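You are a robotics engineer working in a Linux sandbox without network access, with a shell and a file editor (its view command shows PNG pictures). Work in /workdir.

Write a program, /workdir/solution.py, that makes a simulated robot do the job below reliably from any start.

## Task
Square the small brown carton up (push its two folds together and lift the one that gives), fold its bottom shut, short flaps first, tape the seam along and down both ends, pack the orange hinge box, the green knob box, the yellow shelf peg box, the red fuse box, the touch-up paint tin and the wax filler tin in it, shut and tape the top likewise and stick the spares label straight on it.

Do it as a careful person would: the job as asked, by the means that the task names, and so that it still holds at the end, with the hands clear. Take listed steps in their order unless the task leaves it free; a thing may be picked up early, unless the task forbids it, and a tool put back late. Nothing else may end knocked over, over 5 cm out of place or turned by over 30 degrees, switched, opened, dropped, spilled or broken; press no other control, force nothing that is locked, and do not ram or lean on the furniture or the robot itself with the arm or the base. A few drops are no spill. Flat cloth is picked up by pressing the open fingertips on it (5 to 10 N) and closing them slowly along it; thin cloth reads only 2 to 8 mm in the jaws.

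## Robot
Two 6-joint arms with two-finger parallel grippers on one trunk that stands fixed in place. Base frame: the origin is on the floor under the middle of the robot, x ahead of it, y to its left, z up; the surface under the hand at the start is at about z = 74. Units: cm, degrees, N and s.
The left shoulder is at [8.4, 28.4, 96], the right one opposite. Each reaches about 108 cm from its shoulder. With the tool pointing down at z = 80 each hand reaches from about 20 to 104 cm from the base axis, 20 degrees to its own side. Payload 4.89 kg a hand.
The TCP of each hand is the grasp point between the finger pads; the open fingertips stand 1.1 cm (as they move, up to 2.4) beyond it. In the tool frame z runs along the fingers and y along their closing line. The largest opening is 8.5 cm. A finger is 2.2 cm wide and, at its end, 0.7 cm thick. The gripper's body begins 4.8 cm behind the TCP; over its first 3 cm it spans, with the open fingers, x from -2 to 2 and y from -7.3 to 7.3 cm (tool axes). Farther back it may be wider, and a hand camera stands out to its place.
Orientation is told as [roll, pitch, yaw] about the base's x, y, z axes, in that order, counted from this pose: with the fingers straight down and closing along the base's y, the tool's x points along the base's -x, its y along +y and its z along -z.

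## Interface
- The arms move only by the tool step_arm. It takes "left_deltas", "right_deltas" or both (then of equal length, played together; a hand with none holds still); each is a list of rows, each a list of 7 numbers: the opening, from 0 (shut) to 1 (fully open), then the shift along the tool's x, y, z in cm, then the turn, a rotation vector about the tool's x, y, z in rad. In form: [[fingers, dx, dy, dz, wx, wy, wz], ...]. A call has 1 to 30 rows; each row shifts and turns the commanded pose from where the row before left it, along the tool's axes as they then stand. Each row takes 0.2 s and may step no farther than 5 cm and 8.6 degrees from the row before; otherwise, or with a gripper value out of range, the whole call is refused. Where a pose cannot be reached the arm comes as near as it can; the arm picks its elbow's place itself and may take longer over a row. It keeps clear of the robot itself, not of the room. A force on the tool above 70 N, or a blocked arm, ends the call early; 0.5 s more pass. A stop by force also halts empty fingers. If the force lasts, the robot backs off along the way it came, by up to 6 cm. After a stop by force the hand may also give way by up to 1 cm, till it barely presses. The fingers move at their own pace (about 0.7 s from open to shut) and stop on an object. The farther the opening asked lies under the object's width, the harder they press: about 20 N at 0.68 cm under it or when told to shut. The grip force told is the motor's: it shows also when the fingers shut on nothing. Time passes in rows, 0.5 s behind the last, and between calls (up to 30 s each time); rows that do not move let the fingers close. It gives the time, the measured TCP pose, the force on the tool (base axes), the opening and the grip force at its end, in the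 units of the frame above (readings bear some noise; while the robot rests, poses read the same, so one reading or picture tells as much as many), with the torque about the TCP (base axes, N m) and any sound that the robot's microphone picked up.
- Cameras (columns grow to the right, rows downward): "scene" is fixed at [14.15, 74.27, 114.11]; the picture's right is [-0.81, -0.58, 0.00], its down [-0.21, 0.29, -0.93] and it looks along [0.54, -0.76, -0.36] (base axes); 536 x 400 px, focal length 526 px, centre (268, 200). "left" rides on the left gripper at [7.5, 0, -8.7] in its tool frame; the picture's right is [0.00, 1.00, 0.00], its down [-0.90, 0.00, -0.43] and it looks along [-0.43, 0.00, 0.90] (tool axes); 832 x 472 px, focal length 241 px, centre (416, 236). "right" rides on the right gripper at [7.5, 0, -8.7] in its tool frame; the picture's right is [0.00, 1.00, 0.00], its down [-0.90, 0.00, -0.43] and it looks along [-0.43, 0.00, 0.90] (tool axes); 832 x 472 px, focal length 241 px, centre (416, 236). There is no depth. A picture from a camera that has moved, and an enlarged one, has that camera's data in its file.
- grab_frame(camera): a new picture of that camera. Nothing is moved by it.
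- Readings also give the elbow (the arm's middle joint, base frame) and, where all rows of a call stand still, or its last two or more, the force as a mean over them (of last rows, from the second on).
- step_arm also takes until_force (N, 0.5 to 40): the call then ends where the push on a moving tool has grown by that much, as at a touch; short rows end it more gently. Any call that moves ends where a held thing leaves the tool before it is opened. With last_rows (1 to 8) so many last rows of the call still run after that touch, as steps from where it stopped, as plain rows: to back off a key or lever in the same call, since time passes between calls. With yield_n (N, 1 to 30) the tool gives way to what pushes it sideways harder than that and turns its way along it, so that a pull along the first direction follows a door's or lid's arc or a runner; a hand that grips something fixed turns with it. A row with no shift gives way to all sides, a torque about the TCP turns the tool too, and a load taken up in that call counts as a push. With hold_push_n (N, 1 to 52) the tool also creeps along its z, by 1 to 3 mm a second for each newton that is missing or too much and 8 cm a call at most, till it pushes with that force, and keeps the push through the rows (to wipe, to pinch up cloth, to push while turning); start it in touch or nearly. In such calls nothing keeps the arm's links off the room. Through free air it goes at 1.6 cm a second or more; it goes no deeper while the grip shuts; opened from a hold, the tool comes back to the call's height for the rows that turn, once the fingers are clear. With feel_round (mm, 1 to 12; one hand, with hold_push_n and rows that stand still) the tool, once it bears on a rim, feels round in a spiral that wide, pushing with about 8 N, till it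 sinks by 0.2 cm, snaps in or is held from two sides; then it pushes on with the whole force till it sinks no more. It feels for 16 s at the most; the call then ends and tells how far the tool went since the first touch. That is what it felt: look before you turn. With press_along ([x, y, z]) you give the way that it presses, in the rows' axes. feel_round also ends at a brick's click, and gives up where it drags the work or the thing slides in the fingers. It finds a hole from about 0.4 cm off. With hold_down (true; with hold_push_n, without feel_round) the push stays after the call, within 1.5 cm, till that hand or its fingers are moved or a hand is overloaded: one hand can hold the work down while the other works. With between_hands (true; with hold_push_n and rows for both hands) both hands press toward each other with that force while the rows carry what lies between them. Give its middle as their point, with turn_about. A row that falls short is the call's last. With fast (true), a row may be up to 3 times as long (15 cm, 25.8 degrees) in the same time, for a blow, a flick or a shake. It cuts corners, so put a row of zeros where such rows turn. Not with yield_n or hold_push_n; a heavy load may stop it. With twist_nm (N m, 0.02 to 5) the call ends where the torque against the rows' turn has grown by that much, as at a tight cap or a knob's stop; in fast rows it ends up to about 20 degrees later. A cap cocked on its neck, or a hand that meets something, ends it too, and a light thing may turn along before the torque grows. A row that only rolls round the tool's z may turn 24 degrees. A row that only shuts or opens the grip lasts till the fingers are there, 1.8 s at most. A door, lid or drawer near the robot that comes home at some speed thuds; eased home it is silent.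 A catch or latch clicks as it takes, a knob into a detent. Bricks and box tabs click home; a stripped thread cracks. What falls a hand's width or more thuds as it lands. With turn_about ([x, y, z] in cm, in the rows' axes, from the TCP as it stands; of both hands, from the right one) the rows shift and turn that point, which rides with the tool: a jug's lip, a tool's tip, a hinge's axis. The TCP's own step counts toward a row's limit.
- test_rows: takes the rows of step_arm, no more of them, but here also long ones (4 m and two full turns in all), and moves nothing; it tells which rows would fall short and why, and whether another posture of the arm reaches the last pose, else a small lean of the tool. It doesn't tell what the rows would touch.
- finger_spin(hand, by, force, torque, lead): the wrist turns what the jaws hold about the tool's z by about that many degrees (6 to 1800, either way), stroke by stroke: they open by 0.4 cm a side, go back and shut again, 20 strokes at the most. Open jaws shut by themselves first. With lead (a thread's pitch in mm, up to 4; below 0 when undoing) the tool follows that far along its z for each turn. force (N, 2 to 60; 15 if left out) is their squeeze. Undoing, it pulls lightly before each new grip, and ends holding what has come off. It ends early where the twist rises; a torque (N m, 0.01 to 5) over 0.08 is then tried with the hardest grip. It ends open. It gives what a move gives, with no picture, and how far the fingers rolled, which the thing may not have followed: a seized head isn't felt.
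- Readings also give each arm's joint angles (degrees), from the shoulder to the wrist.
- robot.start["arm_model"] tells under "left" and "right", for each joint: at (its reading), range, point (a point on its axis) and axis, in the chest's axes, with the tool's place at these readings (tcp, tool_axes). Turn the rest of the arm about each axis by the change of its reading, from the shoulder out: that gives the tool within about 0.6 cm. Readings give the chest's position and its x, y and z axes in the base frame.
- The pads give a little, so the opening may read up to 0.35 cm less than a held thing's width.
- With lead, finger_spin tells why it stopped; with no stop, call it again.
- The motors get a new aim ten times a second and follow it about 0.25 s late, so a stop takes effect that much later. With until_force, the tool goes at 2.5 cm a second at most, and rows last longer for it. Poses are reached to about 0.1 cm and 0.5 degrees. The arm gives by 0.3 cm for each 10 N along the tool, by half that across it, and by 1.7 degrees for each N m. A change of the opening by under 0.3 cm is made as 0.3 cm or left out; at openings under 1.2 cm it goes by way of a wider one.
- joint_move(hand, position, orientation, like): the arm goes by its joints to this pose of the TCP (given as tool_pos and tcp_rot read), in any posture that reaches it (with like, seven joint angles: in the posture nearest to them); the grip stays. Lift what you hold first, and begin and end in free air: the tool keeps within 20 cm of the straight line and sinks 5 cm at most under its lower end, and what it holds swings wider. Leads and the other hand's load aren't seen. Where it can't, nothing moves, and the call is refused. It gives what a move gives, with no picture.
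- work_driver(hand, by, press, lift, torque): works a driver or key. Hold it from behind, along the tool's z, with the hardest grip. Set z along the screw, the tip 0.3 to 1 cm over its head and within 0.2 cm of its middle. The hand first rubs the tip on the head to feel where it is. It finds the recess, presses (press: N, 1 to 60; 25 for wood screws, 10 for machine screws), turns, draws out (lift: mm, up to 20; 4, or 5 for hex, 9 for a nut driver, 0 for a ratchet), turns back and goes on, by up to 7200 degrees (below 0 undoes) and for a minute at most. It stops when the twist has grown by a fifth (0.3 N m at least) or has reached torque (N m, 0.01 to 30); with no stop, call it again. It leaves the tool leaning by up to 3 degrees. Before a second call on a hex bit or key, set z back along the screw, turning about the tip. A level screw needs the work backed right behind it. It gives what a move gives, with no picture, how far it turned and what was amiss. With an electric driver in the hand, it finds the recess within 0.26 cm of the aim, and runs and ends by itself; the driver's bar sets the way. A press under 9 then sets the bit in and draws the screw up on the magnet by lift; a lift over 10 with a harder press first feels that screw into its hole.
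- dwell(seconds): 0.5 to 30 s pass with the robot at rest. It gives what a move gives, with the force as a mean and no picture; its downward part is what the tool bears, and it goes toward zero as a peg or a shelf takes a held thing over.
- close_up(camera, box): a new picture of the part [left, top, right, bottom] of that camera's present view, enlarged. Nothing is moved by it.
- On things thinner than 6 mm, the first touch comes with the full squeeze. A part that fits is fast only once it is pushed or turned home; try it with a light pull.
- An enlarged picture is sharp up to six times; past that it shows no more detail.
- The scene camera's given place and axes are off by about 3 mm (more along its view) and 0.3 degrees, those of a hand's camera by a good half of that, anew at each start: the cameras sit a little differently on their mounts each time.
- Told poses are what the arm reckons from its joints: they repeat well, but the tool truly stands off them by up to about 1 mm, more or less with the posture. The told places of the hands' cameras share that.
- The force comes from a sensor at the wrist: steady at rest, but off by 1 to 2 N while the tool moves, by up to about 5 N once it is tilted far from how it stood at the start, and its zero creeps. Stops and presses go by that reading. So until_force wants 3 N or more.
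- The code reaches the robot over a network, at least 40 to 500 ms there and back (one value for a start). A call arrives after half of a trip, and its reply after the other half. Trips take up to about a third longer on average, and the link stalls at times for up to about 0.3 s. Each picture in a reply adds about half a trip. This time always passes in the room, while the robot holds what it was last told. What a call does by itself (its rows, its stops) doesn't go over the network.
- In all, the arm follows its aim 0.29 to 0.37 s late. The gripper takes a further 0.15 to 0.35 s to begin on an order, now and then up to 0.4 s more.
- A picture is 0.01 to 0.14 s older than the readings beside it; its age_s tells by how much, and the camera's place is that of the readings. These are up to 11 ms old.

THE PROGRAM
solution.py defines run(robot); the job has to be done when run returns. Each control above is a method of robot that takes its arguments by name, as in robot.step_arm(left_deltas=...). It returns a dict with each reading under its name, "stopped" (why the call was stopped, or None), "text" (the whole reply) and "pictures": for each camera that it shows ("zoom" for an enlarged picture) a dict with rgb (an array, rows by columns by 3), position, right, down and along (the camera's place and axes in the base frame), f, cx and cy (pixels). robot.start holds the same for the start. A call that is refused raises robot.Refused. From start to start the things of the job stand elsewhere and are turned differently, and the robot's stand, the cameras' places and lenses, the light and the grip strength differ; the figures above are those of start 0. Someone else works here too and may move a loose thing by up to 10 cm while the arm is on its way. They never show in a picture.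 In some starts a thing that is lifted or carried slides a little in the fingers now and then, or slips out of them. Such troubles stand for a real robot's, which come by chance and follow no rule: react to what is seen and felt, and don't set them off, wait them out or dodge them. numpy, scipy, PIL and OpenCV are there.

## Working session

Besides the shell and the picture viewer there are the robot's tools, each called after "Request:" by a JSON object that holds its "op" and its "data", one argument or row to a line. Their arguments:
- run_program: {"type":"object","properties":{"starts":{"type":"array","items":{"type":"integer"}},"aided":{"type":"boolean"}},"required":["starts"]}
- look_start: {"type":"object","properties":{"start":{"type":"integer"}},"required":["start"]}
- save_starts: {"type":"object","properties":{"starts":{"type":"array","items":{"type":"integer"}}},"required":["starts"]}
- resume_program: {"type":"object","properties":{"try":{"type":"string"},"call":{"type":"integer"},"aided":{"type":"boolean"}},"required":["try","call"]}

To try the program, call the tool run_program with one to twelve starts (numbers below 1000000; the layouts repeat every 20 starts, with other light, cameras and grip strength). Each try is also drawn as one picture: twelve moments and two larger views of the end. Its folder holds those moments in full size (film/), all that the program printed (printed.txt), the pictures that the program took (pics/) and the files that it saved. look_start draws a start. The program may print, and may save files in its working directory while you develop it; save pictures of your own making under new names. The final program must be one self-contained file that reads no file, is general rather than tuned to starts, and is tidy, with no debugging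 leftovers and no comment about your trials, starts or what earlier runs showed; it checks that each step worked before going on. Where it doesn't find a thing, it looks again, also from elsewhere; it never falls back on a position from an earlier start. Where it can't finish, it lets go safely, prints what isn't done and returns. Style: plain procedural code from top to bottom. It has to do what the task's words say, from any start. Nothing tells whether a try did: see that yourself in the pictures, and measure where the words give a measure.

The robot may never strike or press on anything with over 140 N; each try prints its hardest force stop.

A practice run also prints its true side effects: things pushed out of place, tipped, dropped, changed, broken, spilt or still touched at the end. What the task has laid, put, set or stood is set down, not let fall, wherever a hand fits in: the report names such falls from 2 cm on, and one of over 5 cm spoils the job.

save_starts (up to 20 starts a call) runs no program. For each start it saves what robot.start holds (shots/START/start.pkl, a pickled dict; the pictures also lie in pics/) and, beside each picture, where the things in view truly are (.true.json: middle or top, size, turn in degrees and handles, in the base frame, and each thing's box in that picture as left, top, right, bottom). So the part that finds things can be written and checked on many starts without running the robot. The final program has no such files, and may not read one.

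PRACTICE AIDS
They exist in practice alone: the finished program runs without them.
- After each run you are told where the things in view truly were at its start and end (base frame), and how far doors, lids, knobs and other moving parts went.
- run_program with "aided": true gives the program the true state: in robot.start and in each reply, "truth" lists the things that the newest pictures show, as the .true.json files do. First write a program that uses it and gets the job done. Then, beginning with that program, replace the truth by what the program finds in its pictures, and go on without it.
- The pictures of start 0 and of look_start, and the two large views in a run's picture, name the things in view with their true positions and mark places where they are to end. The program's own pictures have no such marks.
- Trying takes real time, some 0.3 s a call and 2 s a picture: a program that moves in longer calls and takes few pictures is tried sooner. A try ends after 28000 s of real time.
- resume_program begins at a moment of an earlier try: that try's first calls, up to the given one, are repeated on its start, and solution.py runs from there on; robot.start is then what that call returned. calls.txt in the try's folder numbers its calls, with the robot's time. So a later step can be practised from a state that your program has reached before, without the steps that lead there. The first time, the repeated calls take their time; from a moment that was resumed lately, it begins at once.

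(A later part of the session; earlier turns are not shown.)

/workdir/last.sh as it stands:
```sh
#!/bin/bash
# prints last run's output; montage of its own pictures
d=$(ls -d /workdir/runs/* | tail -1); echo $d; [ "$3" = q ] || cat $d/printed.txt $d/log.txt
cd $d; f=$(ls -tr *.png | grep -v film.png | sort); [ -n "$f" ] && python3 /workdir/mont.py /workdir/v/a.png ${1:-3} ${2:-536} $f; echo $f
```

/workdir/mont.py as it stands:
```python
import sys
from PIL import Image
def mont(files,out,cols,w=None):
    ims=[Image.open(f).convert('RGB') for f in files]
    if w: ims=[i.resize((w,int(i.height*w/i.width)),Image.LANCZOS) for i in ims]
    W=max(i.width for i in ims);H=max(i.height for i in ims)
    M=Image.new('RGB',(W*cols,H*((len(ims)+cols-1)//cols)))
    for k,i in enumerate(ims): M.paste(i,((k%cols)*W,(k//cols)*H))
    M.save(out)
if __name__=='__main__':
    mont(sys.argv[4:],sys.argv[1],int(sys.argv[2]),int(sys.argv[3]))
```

Request:
{"op": "resume_program", "data": {
  "try": "runs/027_start3",
  "call": 123,
  "aided": true
}}

```text
start 3: the program ran to its end; ended at 262 s after 19 calls; force stops 0; side effects: spares gun is still touched; picture: runs/028_start3/film.png
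truly, at the start (base frame, cm): small brown carton middle [71.9, 0.1, 74.2], turned -90.0 degrees; orange hinge box middle [73.1, 18.4, 75.8], turned 17.0 degrees; small brown carton inside top [67.5, 0.1, 81.6], turned -90.0 degrees; green knob box middle [68.4, 28.8, 75.8], turned -98.0 degrees; yellow shelf peg box middle [85.2, 32.7, 75.3], turned -114.0 degrees; red fuse box middle [63.9, 18.2, 75.4], turned -167.0 degrees; touch-up paint tin middle [84.5, 16.4, 76.0], turned -20.0 degrees; wax filler tin middle [97.4, 32.5, 75.2], turned 23.0 degrees; spares label middle [89.5, -52.2, 81.5], turned -51.0 degrees; blue tape gun middle [76.5, -35.8, 76.9], turned -1.0 degrees; small brown carton right bottom flap middle [63.7, -17.7, 74.4], turned to -0.0 degrees (shut 90.0, open 0.0); small brown carton back wall middle [72.0, -14.4, 75.1], turned to 178.0 degrees (shut 90.0, open 0.0); small brown carton back bottom flap middle [63.3, -14.5, 75.1], turned to 0.0 degrees (shut 90.0, open 0.0); small brown carton back top flap middle [80.8, -14.4, 75.1], turned to 0.0 degrees (shut 90.0, open 0.0); label dispenser middle [90.6, -51.3, 77.7], turned -51.0 degrees; small brown carton front bottom flap middle [63.2, 0.0, 74.2], turned to 0.0 degrees (shut 90.0, open 0.0)
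truly, at the end (base frame, cm): small brown carton middle [65.0, -10.7, 86.4], turned -42.0 degrees; orange hinge box middle [73.1, 18.4, 75.8], turned 17.0 degrees; green knob box middle [68.4, 28.8, 75.8], turned -98.0 degrees; yellow shelf peg box middle [85.2, 32.7, 75.3], turned -114.0 degrees; red fuse box middle [63.9, 18.2, 75.4], turned -167.0 degrees; touch-up paint tin middle [84.5, 16.4, 76.0], turned -20.0 degrees; wax filler tin middle [97.4, 32.5, 75.2], turned 23.0 degrees; spares label middle [89.5, -52.2, 81.5], turned -51.0 degrees; blue tape gun middle [56.0, 7.2, 100.4], turned -42.0 degrees; small brown carton back bottom flap middle [72.4, -2.3, 91.6], turned to 87.7 degrees (shut 90.0, open 0.0); small brown carton back wall middle [74.8, 0.5, 86.4], turned to 89.1 degrees (shut 90.0, open 0.0); small brown carton left bottom flap middle [64.8, -0.4, 91.0], turned to 90.5 degrees (shut 90.0, open 0.0); small brown carton left wall middle [62.0, 2.1, 86.4], turned to 90.9 degrees (shut 90.0, open 0.0); small brown carton right bottom flap middle [75.1, -9.9, 90.9], turned to 92.1 degrees (shut 90.0, open 0.0); small brown carton front bottom flap middle [67.5, -8.0, 91.6], turned to 87.6 degrees (shut 90.0, open 0.0); small brown carton back top flap middle [74.8, 0.4, 77.6], turned to 0.6 degrees (shut 90.0, open 0.0)
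truly, parts that move: small brown carton right bottom flap turns from 90 (shut) to 0 (open) degrees: -0 at the start, -0 to 92.1 on the way, 92.1 at the end; small brown carton back wall turns from 90 (shut) to 0 (open) degrees: 178 at the start, 89.1 to 178 on the way, 89.1 at the end; small brown carton back bottom flap turns from 90 (shut) to 0 (open) degrees: 0 at the start, 0 to 88.1 on the way, 87.7 at the end; small brown carton back top flap turns from 90 (shut) to 0 (open) degrees: 0 at the start, 0 to 0.8 on the way, 0.6 at the end; small brown carton front bottom flap turns from 90 (shut) to 0 (open) degrees: 0 at the start, 0 to 88.5 on the way, 87.6 at the end; small brown carton left bottom flap turns from 90 (shut) to 0 (open) degrees: 90.5 at the start, 90.5 to 90.5 on the way, 90.5 at the end; small brown carton right wall turns from 90 (shut) to 0 (open) degrees: 87.3 at the start, 87.3 to 87.3 on the way, 87.3 at the end; small brown carton left wall turns from 90 (shut) to 0 (open) degrees: 87.3 at the start, 87.3 to 90.9 on the way, 90.9 at the end
```

```bash
cd /workdir && ./last.sh 3 620; tail -1 $(ls -d runs/* | tail -1)/calls.txt
```

```text
/workdir/runs/028_start3
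   truth  c[64.9, -10.5, 86.4] y-42.0 t90 lbf=90.5 bbf=87.7 fbf=87.5 lw=90.9 bw=89.1 rbf=92.1 ltf=-0.0
[left off] p 0.08,-0.01,0.29 dF 0.5,-0.2,6.4 dM 0.06,-0.22,-0.01 w2.2 
[cam] t=238.4 |L 76.8,9.4,96.3 F 0.1,0.3,-1.8 w8.51 |R 71.5,-5.9,113.6 F -0.7,1.1,6.0 w2.2
[top2] p 0.16,-0.01,0.31 dF 1.8,0.3,6.4 dM 0.05,-0.58,0.11 w2.2 
[top6] p 0.12,0.02,0.27 dF 1.2,0.4,5.7 dM -0.07,-0.61,0.12 w2.2 
[top9] p 0.17,-0.01,0.23 dF 0.6,0.6,6.3 dM -0.24,-0.59,0.05 w2.2 
   truth  c[64.7, -10.6, 86.4] y-42.0 t90 bbf=87.7 bw=89.1 lbf=90.5 lw=90.9 rbf=92.1 fbf=87.5
[corner70] p 0.15,-0.02,0.21 dF 0.5,0.8,6.0 dM -0.29,-0.54,0.02 w2.2 
[corner45] p 0.20,-0.08,0.03 dF -0.2,0.5,-0.4 dM 0.18,0.07,-0.05 w2.2 
   truth  c[65.0, -10.7, 86.4] y-42.0 t90 bbf=87.7 bw=89.1 lbf=90.5 lw=90.9 rbf=92.1 fbf=87.6
[edge] p 0.15,-0.06,0.13 dF -0.2,0.3,-0.3 dM 0.16,0.09,-0.06 w2.2 
[down-2] p 0.18,-0.08,0.08 dF 0.2,0.8,-0.3 dM 0.16,0.10,-0.06 w2.2 
[down-3.5] p 0.18,-0.11,0.13 dF 0.1,0.0,-0.4 dM 0.19,0.07,0.02 w2.2 
[down-5] p 0.12,-0.19,0.05 dF -0.4,0.4,-0.4 dM 0.17,0.08,-0.08 w2.2 
   truth  c[65.0, -10.7, 86.4] y-42.0 t90 bbf=87.7 bw=89.1 lbf=90.5 lw=90.9 rbf=92.1 fbf=87.6
a0.png a1.png a2.png a3.png a4.png
142 262.2 s close_up
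```

View /workdir/v/a.png

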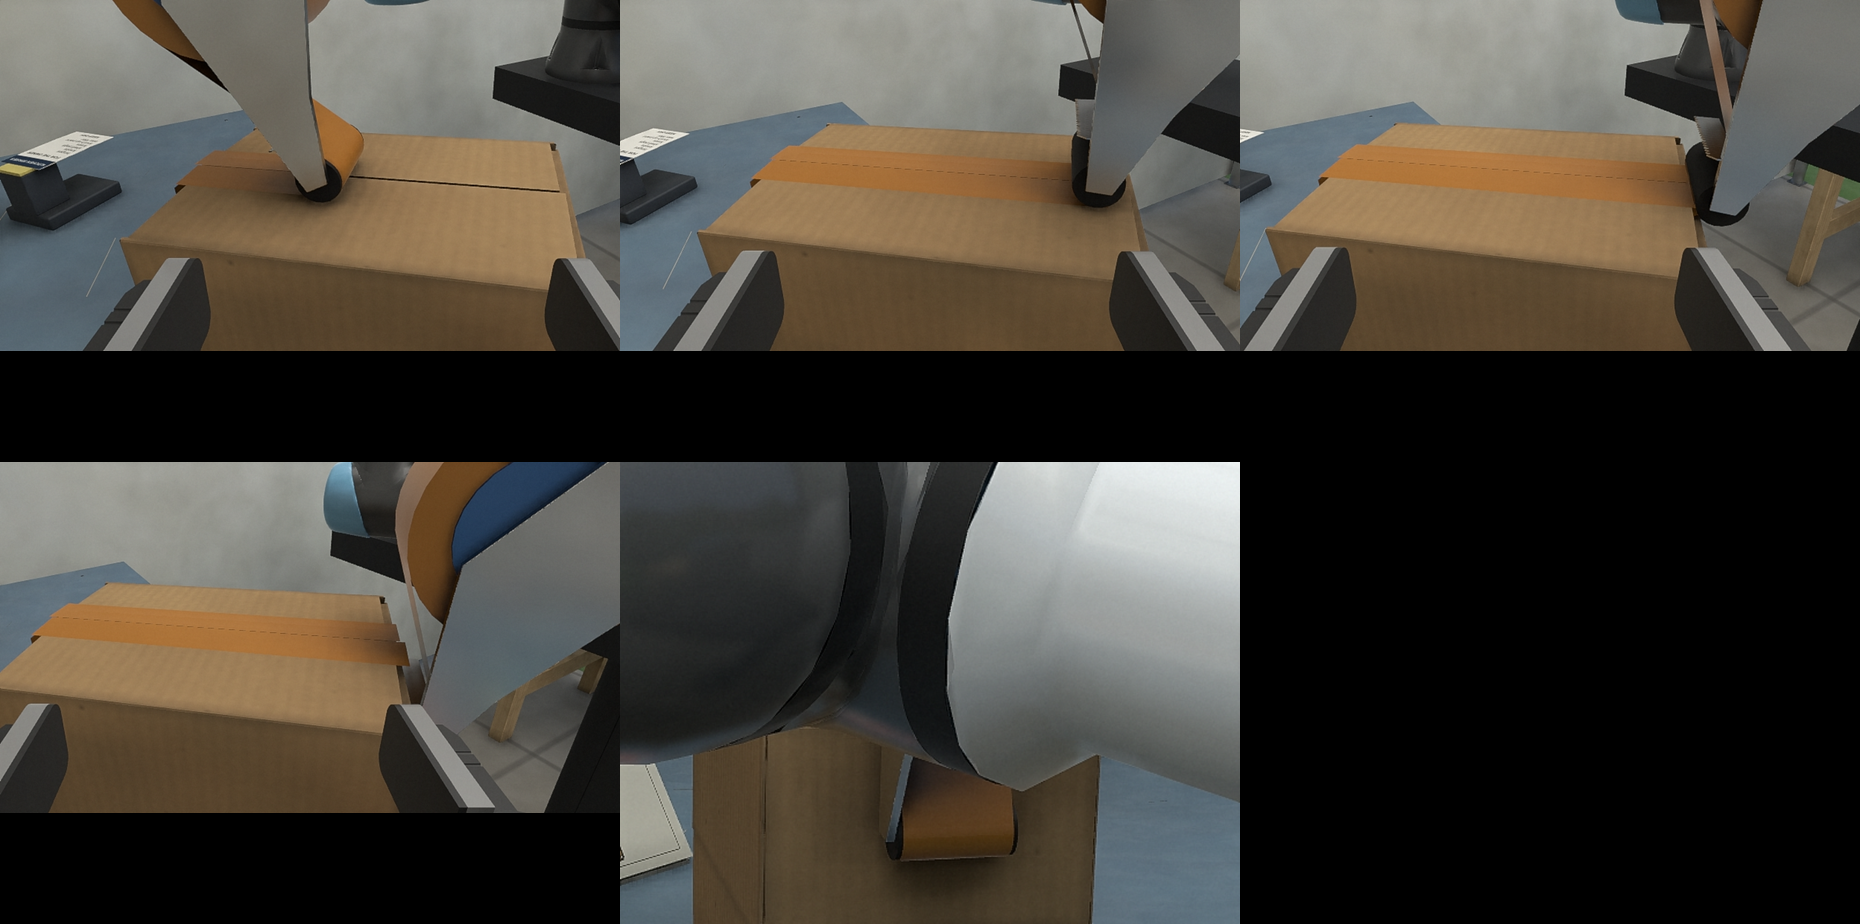

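```bash
cd /workdir && ls && cat xlib.py glib.py
```

```text
e1.py
e10.py
e2.py
e3.py
e4.py
e5.py
e6.py
e7.py
e8.py
e9.py
glib.py
kin.py
last.sh
mk.sh
mont.py
pics
reach.py
rect.py
runs
shots
solution.py
sq.py
start0
summ.py
v
xlib.py
import numpy as np, json, time
from scipy.spatial.transform import Rotation as Rot
from PIL import Image
np.set_printoptions(precision=2,suppress=True,linewidth=200)
R0=np.diag([-1.,1,-1])
A=lambda *a: np.array(a,float)
def ori(*r): return Rot.from_euler('xyz',r,degrees=True).as_matrix()@R0
def rpy(R): return Rot.from_matrix(R@R0).as_euler('xyz',degrees=True)
def rot(axis,deg):
    axis=np.array(axis,float); return Rot.from_rotvec(axis/np.linalg.norm(axis)*np.radians(deg)).as_matrix()
X,Y,Z=np.eye(3)
def unit(v): return np.array(v,float)/np.linalg.norm(v)
def axes(z,y):
    z=unit(z); y=unit(np.array(y,float)-z*(z@np.array(y,float))); return np.column_stack([np.cross(y,z),y,z])
S={}
_log=open("log.txt","w")
def print(*a): _log.write(" ".join(str(x) for x in a)+"\n"); _log.flush()
def init(robot):
    S['robot']=robot; S['r']=robot.start
    for h in('left','right'):
        S[h]=meas(h); S[h+'_g']=min(1,robot.start[h+'_width']/8.5)
    S['truth']={t['name'].replace('small brown carton','c'):t for t in robot.start.get('truth',[])}
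def meas(h): return np.array(S['r'][h+'_tool_pos'],float),ori(*S['r'][h+'_tcp_rot'])
def F(h): return np.array(S['r'][h+'_force'])
def took(r):
    if 'left_tool_pos' in r: S['r']=r
    for t in r.get('truth',[]) or []: S['truth'][t['name'].replace('small brown carton','c')]=t
    return r
def interp(a,b,n):
    dv=Rot.from_matrix(a[1].T@b[1]).as_rotvec()
    return [(a[0]+(b[0]-a[0])*k/n,a[1]@Rot.from_rotvec(dv*k/n).as_matrix()) for k in range(1,n+1)]
def nsteps(a,b,v,w):
    return max(1,int(np.ceil(max(np.linalg.norm(b[0]-a[0])/v,np.degrees(Rot.from_matrix(a[1].T@b[1]).magnitude())/w)-1e-6)))
def play(left=None,right=None,lg=None,rg=None,**kw):
    P={h:p for h,p in(('left',left),('right',right)) if p is not None}
    if lg is not None: S['left_g']=lg
    if rg is not None: S['right_g']=rg
    n=max(len(p) for p in P.values())
    for h in P: P[h]=list(P[h])+[P[h][-1]]*(n-len(P[h]))
    Q={h:[] for h in P}; prev={h:S[h] for h in P}
    for i in range(n):
        m=max(nsteps(prev[h],P[h][i],4.8,8.4) for h in P)
        for h in P: Q[h]+=interp(prev[h],P[h][i],m); prev[h]=P[h][i]
    P=Q; n=len(P[h])
    for i in range(0,n,30):
        args={}
        for h in P:
            cur=S[h]; rows=[]
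            for p,R in P[h][i:i+30]:
                rows.append([float(S[h+'_g'])]+[float(x) for x in cur[1].T@(p-cur[0])]+[float(x) for x in Rot.from_matrix(cur[1].T@R).as_rotvec()]); cur=(p,R)
            args[h+'_deltas']=rows; S[h]=cur
        r=took(S['robot'].step_arm(**args,**kw))
        if r['stopped'] or 'hold_push_n' in kw or 'yield_n' in kw:
            for h in P: S[h]=meas(h)
        if r['stopped']:
            print('   stopped:',r['stopped'][:70]); break
    return r
def go(left=None,right=None,v=4.,w=8.,**kw):
    T={h:(np.array(p[0],float),S[h][1] if p[1] is None else p[1]) for h,p in(('left',left),('right',right)) if p is not None}
    n=max(nsteps(S[h],T[h],v,w) for h in T)
    return play(**{h:interp(S[h],T[h],n) for h in T},**kw)
def shift(h,d,**kw): return go(**{h:(S[h][0]+np.array(d,float),None)},**kw)
def grip(h,g,n=1):
    S[h+'_g']=g; return play(**{h:[S[h]]*n})
def jmove(h,p,R,**kw):
    r=took(S['robot'].joint_move(hand=h,position=[float(x) for x in p],orientation=[float(x) for x in rpy(R)],**kw)); S[h]=(np.array(p,float),R); return r
def fm(v,n=1): return ','.join(f'{x:.{n}f}' for x in v)
def rep(tag=''):
    r=S['r']
    print(f"[{tag}] t={r['clock']}",*[f"|{h[0].upper()} {fm(r[h+'_tool_pos'])} F {fm(r[h+'_force'])} w{r[h+'_width']}" for h in('left','right')])
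def proj(p,P):
    d=np.array(P)-p['position']; z=d@p['along']
    return np.array([p['cx']+p['f']*(d@p['right'])/z,p['cy']+p['f']*(d@p['down'])/z]),z
def snap(n,cam='scene',at=None,half=20):
    rb=S['robot']
    if at is None: r=took(rb.grab_frame(camera=cam)); im=r['pictures'][cam]['rgb']
    else:
        if cam=='scene': p=S.get('scene') or rb.grab_frame(camera='scene')['pictures']['scene']; S['scene']=p; W,H=536,400
        else:
            q,R=meas(cam); W,H=832,472
            p=dict(position=q+R@A(7.5,0,-8.7),right=R[:,1],down=R@A(-.9024,0,-.431),along=R@A(-.431,0,.9024),f=241.3,cx=416,cy=236)
        u,z=proj(p,at); w=half*p['f']/z
        b=[max(0,u[0]-w*W/H),max(0,u[1]-w),min(W,u[0]+w*W/H),min(H,u[1]+w)]
        r=took(rb.close_up(camera=cam,box=[int(x) for x in b])); im=r['pictures']['zoom']['rgb']
    if n: Image.fromarray(im if cam=='scene' else im[::-1,::-1]).save(n+'.png')
    return r
def tru(r,tag='',only=None):
    o=[]
    for t in r.get('truth',[]):
        n=t['name'].replace('small brown carton','c')
        if 'now' in t: o.append(f"{''.join(w[0] for w in n.split()[1:])}={t['now']:.1f}")
        elif n=='c' or (only and any(k in n for k in only)): o.append(f"{n}{t['centre']} y{t['yaw']} t{t['tilt']}")
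    print('   truth',tag,' '.join(o))
ROLLER=A(23.7,-3.1,0)
def gun_truth():
    g=S['truth']['blue tape gun']; return np.array(g['handles'][0]),np.array(g['centre']),g['yaw'],g['tilt']
def pick_gun(GU=3.5):
    g=S['truth']['blue tape gun']; G=rot(Z,g['yaw']); H=np.array(g['handles'][0])
    p=H+G@A(GU,.4,.3); R=G@R0
    go(right=(p+A(0,0,12),R),rg=.55)
    go(right=(p,R),v=2)
    grip('right',0)
    S['gun_home']=(p,R)
    nose=H+G@A(24.5,.4,-2.9)
    play(right=[(nose+G@rot(Y,a)@G.T@(p-nose),R) for a in np.arange(2,40,2)])
    shift('right',[0,0,8],v=1)
    tru(snap(None,'right'),only=['gun'])
    H2,C2,yaw,tilt=gun_truth()
    G2=rot(Z,g['yaw'])@rot(Y,tilt); q,Rq=meas('right')
    S['rel']=(G2.T@(q-H2),G2.T@Rq); print('rel',S['rel'][0],tilt,G2.T@(C2-H2))
def gpose(c,t,phi):
    t=np.array(t,float); s,k=np.sin(np.radians(phi)),np.cos(np.radians(phi))
    u=-Z*k+t*s; v=-Z*s-t*k; G=np.column_stack([u,v,np.cross(u,v)])
    return np.array(c,float)+G@(S['rel'][0]-ROLLER),G@S['rel'][1]
def zero(h): S[h+'0']=F(h); S[h+'m0']=np.array(S['r'][h+'_moment'])
def rr(tag,h='right'):
    t=S['r']['text']; snd=t[t.find('sound'):][:80] if 'sound' in t else ''
    print(f"[{tag}] p {fm(meas(h)[0]-S[h][0],2)} dF {fm(F(h)-S[h+'0'])} dM {fm(np.array(S['r'][h+'_moment'])-S[h+'m0'],2)} w{S['r'][h+'_width']}",snd)
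CAMR=np.column_stack([A(0,1,0),A(-.9024,0,-.431),A(-.431,0,.9024)]); CAMP=A(7.5,0,-8.7)
def campose(frm,at,down):
    """hand pose whose camera stands at frm, looks at at, picture's down toward down"""
    a=unit(np.array(at,float)-frm); d=unit(np.array(down,float)-a*(a@np.array(down,float))); C=np.column_stack([np.cross(d,a),d,a])
    R=C@CAMR.T; return np.array(frm,float)-R@CAMP,R
def snapu(n,cam,at,half):
    r=snap(None,cam,at,half); Image.fromarray(r['pictures']['zoom']['rgb']).save(n+'.png'); return r
def T(r,key='tape'): 
    for x in r['truth']:
        if key in x['name']: print('    ',{k:v for k,v in x.items() if k not in('size','box')})
```

```bash
cd /workdir && cat sq.py && cat e6.py e7.py e8.py e9.py e10.py; cat last.sh mk.sh
```

```text
def sqposes(C,th,psi,pre,la,ra,ol,orr,dy=0):
    t,p=np.radians(th-psi),np.radians(psi)
    B=C+A(0,-10.5+dy,.35); Ah=B+21*A(0,np.cos(p),np.sin(p)); Ch=B+14.5*A(0,-np.cos(t),np.sin(t))
    off=.35*np.sin(np.radians(min(th,90)))
    RL=rot(X,-la)@ori(0,0,-90); RR=rot(X,ra)@ori(0,0,90)
    tl=Ah+A(0,off-pre,0)+RL[:,2]*ol; lo=74.1+2.2*np.sin(np.radians(la))*0
    if tl[2]<lo: tl-=RL[:,2]*(tl[2]-lo)/RL[2,2]
    tr=Ch+A(0,pre,0)+RR[:,2]*orr
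    return (tl-RL@A(-1.1,0,2.2)+A(0,0,max(0,74.1+2.2*np.sin(np.radians(la))-tl[2])),RL),(tr-RR@A(-1.1,0,2.2),RR)
def sqstart(C):
    up=lambda P,h:(P[0]+A(0,0,h),P[1])
    l,r=sqposes(C,2,0,-.6,5,5,1,0)
    go(left=up(l,12),right=up(r,12),lg=.5,rg=.5); go(left=l,right=r,v=2)
    l,r=sqposes(C,2,0,.9,5,5,1,0); go(left=l,right=r,v=.3); rep('pushed')
def sqpath(C,ths,psi,pre=None):
    I=np.interp
    P=[sqposes(C,a,psi(a),I(a,[6,20,50],[.9,.15,0]),I(a,[20,90],[5,25]),5,1.2,I(a,[2,8,40,90],[0,.2,.4,.5])) for a in ths]
    return play(left=[p[0] for p in P],right=[p[1] for p in P])
def square(C,hold=0):
    sqstart(C)
    psi=lambda a:np.interp(a,[45,90,120,150],[0,20,40,62])
    sqpath(C,list(np.arange(2.5,8,.5))+list(np.arange(8,20,1.5))+list(np.arange(20,60.1,2.5)),psi); rep('60')
    sqpath(C,np.arange(62.5,100.1,2.5),psi); rep('100')
    sqpath(C,np.arange(102.5,135.1,2.5),psi); rep('over'); tru(snap(None,at=C+A(0,0,12)))
    if hold: S['robot'].dwell(seconds=hold)
    psi2=lambda a:np.interp(a,[95,135],[0,psi(135)])
    for a,b in[(135,110),(110,92)]:
        ths=np.linspace(a,b,10)[1:]
        if sqpath(C,ths,psi2)['stopped']: sqpath(C,[b],psi2)
        rep(b)
    tru(snap(None,at=C+A(0,0,12)))
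    l,r=(S['left'][0]+A(0,1,3),None),(S['right'][0]+A(0,-2,3),None)
    if go(left=l,right=r,v=.5)['stopped']: go(left=l,right=r,v=1)
def sidepose(P,n,al,lam=30):
    """tip edge at P on a wall with outward normal n; al = lean within the wall plane toward e (n x z .. signed by caller)"""
    d=al*np.cos(np.radians(lam))+n*np.sin(np.radians(lam)); z=-d; x=unit(n-z*(z@n)); R=np.column_stack([x,np.cross(z,x),z])
    return P-R@A(-1.1,0,2.2),R
def turn(M,a,span,grab,z1,lift,al0=-60,sign=1,to=None,yaw=0):
    """rotate the carton (middle M) 90 deg about a (pointing to the left hand)"""
    def poses(k,c,gap,yw=0):
        Q=rot(Z,yw)@rot(a,sign*90*k); al=Q@rot(a,al0)@Z; n=Q@a
        return [sidepose(c+Q@grab+s*n*(span/2+gap),s*n,al) for s in(1,-1)]
    def run(L,**kw): return play(left=[p[0] for p in L],right=[p[1] for p in L],**kw)
    l,r=poses(0,M+A(0,0,14),4); go(left=l,right=r,lg=.5,rg=.5)
    l,r=poses(0,M,1.5); go(left=l,right=r); rep('beside'); snap('t0',at=M); zero('left'); zero('right')
    l,r=poses(0,M,-.35); go(left=l,right=r,v=.4); rr('sq L','left'); rr('sq R')
    to=M if to is None else to
    path=[poses(0,M+A(0,0,h),-.35) for h in np.linspace(0,1.5,4)[1:]]
    for k in np.linspace(0,1,19)[1:]:
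        c=M+(to-M)*k; c[2]=lift(k)+1.5; path.append(poses(k,c,-.35,yaw*k))
    run(path[:12]); snap('t1',at=M); run(path[12:]); rep('turned'); snap('t2',at=M)
    c[2]=z1-.1; l,r=poses(1,c,-.35,yaw); go(left=l,right=r,v=.4); rep('down')
    l,r=poses(1,c,2,yaw); 
    if go(left=l,right=r,v=.6)['stopped']: go(left=l,right=r,v=.6)
    l,r=poses(1,c+A(0,0,14),5,yaw); go(left=l,right=r)
def flap_pose(H,n,f,rho,R,half=(1.1,.7),tip=2.4):
    """fingertip box against the outer face of a flap hinged at H (outward normal n), folded by f"""
    f=np.radians(f); e=-n*np.sin(f)+Z*np.cos(f); m=n*np.cos(f)+Z*np.sin(f)
    P=H+rho*e+(.35+half[0]*abs(R[:,0]@m)+half[1]*abs(R[:,1]@m))*m
    return P-R[:,2]*tip,R
def leanR(n,lam):
    z=-(Z*np.cos(np.radians(lam))+n*np.sin(np.radians(lam))); x=unit(n-z*(z@n)); return np.column_stack([x,np.cross(z,x),z])
def fold_pair(M,n,half,zh,fmax,rho=4.5,lam=28,tag=''):
    def P(f,out=0,up=0): 
        o=[]
        for s in(1,-1):
            p,R=flap_pose(A(M[0],M[1],zh)+s*n*half,s*n,f,rho,leanR(s*n,lam),tip=2.2); o.append((p+s*n*out+Z*up,R))
        return o
    def run(L,**kw): return play(left=[p[0] for p in L],right=[p[1] for p in L],**kw)
    l,r=P(0,3,6); go(left=l,right=r,lg=.4,rg=.4); l,r=P(0,1); go(left=l,right=r); zero('left'); zero('right')
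    f0=0
    for f in [x for x in(30,60,90,115,135) if x<fmax]+[fmax]:
        run([P(x) for x in np.linspace(f0,f,7)]); f0=f; rr(f'L{f}','left'); rr(f'R{f}'); tru(snap(f'{tag}f' if f==fmax else None,at=M+A(0,0,4),half=14))
    run([P(x) for x in np.linspace(fmax,fmax-65,10)])
    go(left=(S['left'][0]+n*5+Z*8,None),right=(S['right'][0]-n*5+Z*8,None))
    tru(snap(f'{tag}g',at=M+A(0,0,4),half=14))
def run(robot):
    init(robot)
    C=A(71.95,0.1,74)
    square(C,0)
    tru(snap('a0',at=C+A(0,0,12)))
    robot.dwell(seconds=20)
    tru(snap(None,at=C+A(0,0,12)))
    go(left=(S['left'][0]+A(0,3,16),None),right=(S['right'][0]+A(0,-5,8),None))
    T_=S['truth']; M=(np.array(T_['c left wall']['centre'])+T_['c right wall']['centre'])/2
    lift=lambda k:74+7.6*np.cos(k*np.pi/2)+12.45*np.sin(k*np.pi/2)
    turn(M,Y,21.7,A(0,0,2),86.45,lift,to=M+A(-2,-4,0))
    r=snap('a1',at=C+A(0,0,12)); tru(r)
def run(robot):
    init(robot)
    M=A(70,-5.4,86.45); n=Y; half=10.5; zh=91.15
    def P(f,out=0,up=0): 
        o=[]
        for s in(1,-1):
            p,R=flap_pose(A(M[0],M[1],zh)+s*n*half,s*n,f,4.2,leanR(s*n,np.interp(f,[90,160],[28,12])),tip=2.2); o.append((p+s*n*out+Z*up,R))
        return o
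    def run_(L,**kw): return play(left=[p[0] for p in L],right=[p[1] for p in L],**kw)
    l,r=P(0,3,6); go(left=l,right=r,lg=.4,rg=.4); l,r=P(0,1); go(left=l,right=r); zero('left'); zero('right')
    run_([P(x) for x in np.linspace(0,130,20)]); f0=130
    for f in (138,146,154,162):
        run_([P(x) for x in np.linspace(f0,f,3)]); f0=f; rr(f'L{f}','left'); rr(f'R{f}'); tru(snap(None,at=M+A(0,0,4),half=14))
        if np.linalg.norm(F('left')-S['left0'])>12: break
    for k in range(3):
        run_([P(x) for x in np.linspace(f,f-85,12)]); tru(snap(f'g{k}',at=M+A(0,0,4),half=14))
        if k==2: break
        run_([P(x) for x in np.linspace(f-85,f-4,12)]); rr('again'); robot.dwell(seconds=1+20*k); rr('held')
def run(robot):
    init(robot)
    M=A(69.95,-5.3,86.45); t=rot(Z,50)@Y; w=np.cross(Z,t)
    go(left=(S['left'][0]+A(0,4,14),None),right=(S['right'][0]+A(0,-4,14),None))
    go(right=(A(60,-35,108),R0),lg=.5)
    p=A(62.6,-5.3,98.5); R=ori(0,0,-88)
    go(left=(p+Z*8,R)); go(left=(p,R)); grip('left',0)
    play(left=[(M+rot(Z,a)@(p-M)+Z*.3,rot(Z,a)@R) for a in np.arange(0,48.1,4)])
    shift('left',[0,0,-.3]); grip('left',.4); shift('left',[0,3,10])
    tru(snap(None,at=M+A(0,0,4),half=14))
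    T_=S['truth']; M=(np.array(T_['c left wall']['centre'])+T_['c right wall']['centre'])/2; print(M)
    n=-w
    def P(f,out=0,up=0): 
        o=[]
        for s in(1,-1):
            p,R=flap_pose(A(M[0],M[1],91.5)+s*n*7.25,s*n,f,4,leanR(s*n,30),tip=2.2); o.append((p+s*n*out+Z*up,R))
        return o
    def run_(L,**kw): return play(left=[p[0] for p in L],right=[p[1] for p in L],**kw)
    l,r=P(0,3,9); go(left=l,lg=.4); go(right=r,rg=.4); l,r=P(0,1); go(left=l,right=r); zero('left'); zero('right')
    f0=0
    for f in (20,30,45,60,75,90,96):
        run_([P(x) for x in np.linspace(f0,f,5)]); f0=f; rr(f'L{f}','left'); rr(f'R{f}'); tru(snap(f'l{f}' if f in(45,90) else None,at=M+A(0,0,4),half=12))
        if np.linalg.norm(F('left')-S['left0'])>25: break
    run_([P(x) for x in np.linspace(f,max(0,f-70),10)])
    go(left=(S['left'][0]+n*5+Z*8,None),right=(S['right'][0]-n*5+Z*8,None))
    tru(snap(f'm',at=M+A(0,0,4),half=12))
    go(right=(A(60,-35,108),R0))
    pick_gun()
def run(robot):
    init(robot)
    go(right=(A(72,-35,104),R0)); snap(None,'right')
    pick_gun(); 
    M=A(70.5,-4.7,91.85); t=rot(Z,50)@Y; w=np.cross(Z,t)
    R=leanR(t,30); hold=lambda s,z:(M+t*s+Z*(z+.55)-R[:,2]*1.9,R)
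    go(left=hold(6.5,14),lg=.7); go(left=hold(6.5,6)); zero('left')
    for z in(3,1,0,-.4,-.7):
        go(left=hold(6.5,z),v=.6); rr(f'hold{z}','left'); tru(snap(None,at=M,half=12))
    go(right=gpose(M-t*14+Z*10,t,-10)); go(right=gpose(M-t*14-Z*5,t,-10)); zero('right'); rr('beside')
    T(snap('a0',at=M,half=14))
    go(right=gpose(M-t*11-Z*5,t,-10),v=.2,until_force=3); rr('touch'); print((S['right'][0]-gpose(M-t*12.05-Z*5,t,-10)[0])@t)
    go(right=gpose(M-t*11.55-Z*5,t,-10),v=.3); rr('press')
    for z in(-3.5,-2,-.7):
        go(right=gpose(M-t*11.55+Z*z,t,-10),v=.4); rr(f'up{z}')
    T(snap('a1',at=M,half=14))
    for a in(30,60,90):
        k=np.radians(a); go(right=gpose(M-t*10.15-Z*.7+1.5*(-t*np.cos(k)+Z*np.sin(k)),t,-10),v=.4); rr(f'corner{a}')
    for s in(-8,-6,-4,-2):
        go(right=gpose(M+t*s+Z*.85,t,-10),v=.4); rr(f'top{s}')
    r=snap('a2',at=M,half=14); T(r); tru(r)
    snap('a3',at=M-t*5,half=6)
def run(robot):
    init(robot); S['left_g']=.7; S['right_g']=0
    S['rel']=(A(3.37,-.03,.28),rot(Y,-1)@R0)
    M=A(70.0,-4.9,91.85); t=rot(Z,49)@Y; w=np.cross(Z,t)
    S['right']=(S['right'][0]-A(.09,-.03,.29),S['right'][1]); zero('right'); S['right0']=S['right0']-A(.8,-.5,6.6); S['rightm0']-=A(0,-.23,.03)
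    l=(S['left'][0]+Z*4,None)
    if go(left=l,v=.5)['stopped']: go(left=l,v=.5)
    tru(snap(None,at=M,half=12)); rr('left off')
    shift('left',t*8+Z*4)
    go(left=campose(M-w*24+t*6+Z*12,M,-Z),lg=1); rep('cam')
    snapu('a0','left',M-t*3,10)
    for s in(2,6,9):
        go(right=gpose(M+t*s+Z*.85,t,np.interp(s,[-2,9],[-10,-40])),v=.5,w=3); rr(f'top{s}')
    tru(snapu('a1','left',M,10))
    for a in(70,45):
        k=np.radians(a); go(right=gpose(M+t*10.15-Z*.7+1.6*(t*np.cos(k)+Z*np.sin(k)),t,-45),v=.4); rr(f'corner{a}')
    tru(snapu('a2','left',M+t*3,10))
    go(right=gpose(M+t*12.1-Z*.7,t,-45),v=.4); rr('edge')
    for z in(-2,-3.5,-5):
        go(right=gpose(M+t*12.0+Z*z,t,-45),v=.4); rr(f'down{z}')
    tru(snapu('a3','left',M+t*6,10)); snap('a4',at=M+t*10,half=10)
#!/bin/bash
# prints last run's output; montage of its own pictures
d=$(ls -d /workdir/runs/* | tail -1); echo $d; [ "$3" = q ] || cat $d/printed.txt $d/log.txt
cd $d; f=$(ls -tr *.png | grep -v film.png | sort); [ -n "$f" ] && python3 /workdir/mont.py /workdir/v/a.png ${1:-3} ${2:-536} $f; echo $f
#!/bin/bash
cd /workdir; cat xlib.py glib.py "$@" > solution.py
```

View /workdir/start0/pics/000_scene.png

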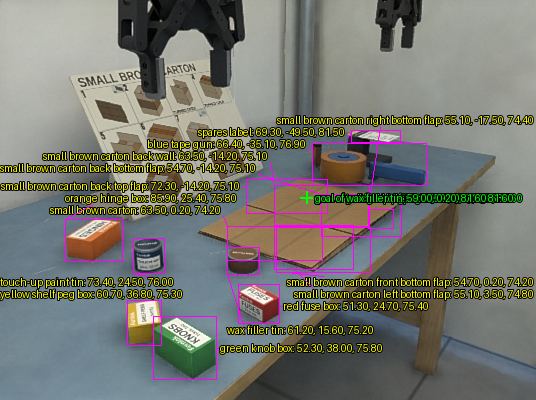

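```bash
cd /workdir && ./last.sh 3 536; ls runs/028_start3 runs/028_start3/pics | head -60; cat runs/028_start3/calls.txt | tail -25
```

```text
/workdir/runs/028_start3
   truth  c[64.9, -10.5, 86.4] y-42.0 t90 lbf=90.5 bbf=87.7 fbf=87.5 lw=90.9 bw=89.1 rbf=92.1 ltf=-0.0
[left off] p 0.08,-0.01,0.29 dF 0.5,-0.2,6.4 dM 0.06,-0.22,-0.01 w2.2 
[cam] t=238.4 |L 76.8,9.4,96.3 F 0.1,0.3,-1.8 w8.51 |R 71.5,-5.9,113.6 F -0.7,1.1,6.0 w2.2
[top2] p 0.16,-0.01,0.31 dF 1.8,0.3,6.4 dM 0.05,-0.58,0.11 w2.2 
[top6] p 0.12,0.02,0.27 dF 1.2,0.4,5.7 dM -0.07,-0.61,0.12 w2.2 
[top9] p 0.17,-0.01,0.23 dF 0.6,0.6,6.3 dM -0.24,-0.59,0.05 w2.2 
   truth  c[64.7, -10.6, 86.4] y-42.0 t90 bbf=87.7 bw=89.1 lbf=90.5 lw=90.9 rbf=92.1 fbf=87.5
[corner70] p 0.15,-0.02,0.21 dF 0.5,0.8,6.0 dM -0.29,-0.54,0.02 w2.2 
[corner45] p 0.20,-0.08,0.03 dF -0.2,0.5,-0.4 dM 0.18,0.07,-0.05 w2.2 
   truth  c[65.0, -10.7, 86.4] y-42.0 t90 bbf=87.7 bw=89.1 lbf=90.5 lw=90.9 rbf=92.1 fbf=87.6
[edge] p 0.15,-0.06,0.13 dF -0.2,0.3,-0.3 dM 0.16,0.09,-0.06 w2.2 
[down-2] p 0.18,-0.08,0.08 dF 0.2,0.8,-0.3 dM 0.16,0.10,-0.06 w2.2 
[down-3.5] p 0.18,-0.11,0.13 dF 0.1,0.0,-0.4 dM 0.19,0.07,0.02 w2.2 
[down-5] p 0.12,-0.19,0.05 dF -0.4,0.4,-0.4 dM 0.17,0.08,-0.08 w2.2 
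   truth  c[65.0, -10.7, 86.4] y-42.0 t90 bbf=87.7 bw=89.1 lbf=90.5 lw=90.9 rbf=92.1 fbf=87.6
a0.png a1.png a2.png a3.png a4.png
runs/028_start3:
a0.png
a1.png
a2.png
a3.png
a4.png
calls.txt
film
film.png
log.txt
pics
printed.txt
solution.py

runs/028_start3/pics:
155_zoom.json
155_zoom.png
157_scene.json
157_scene.png
158_zoom.json
158_zoom.png
161_zoom.json
161_zoom.png
166_zoom.json
166_zoom.png
169_zoom.json
169_zoom.png
175_zoom.json
175_zoom.png
176_zoom.json
176_zoom.png
118 223.7 s step_arm
119 225.5 s step_arm
120 227.3 s step_arm
121 229.1 s step_arm
122 229.2 s close_up
123 229.6 s close_up
124 232.1 s step_arm
125 232.3 s grab_frame
126 232.5 s close_up
127 234.0 s step_arm
128 238.4 s step_arm
129 238.6 s close_up
130 243.1 s step_arm
131 247.1 s step_arm
132 250.3 s step_arm
133 250.5 s close_up
134 253.4 s step_arm
135 254.7 s step_arm
136 254.9 s close_up
137 256.8 s step_arm
138 258.4 s step_arm
139 260.0 s step_arm
140 261.6 s step_arm
141 261.8 s close_up
142 262.2 s close_up
```

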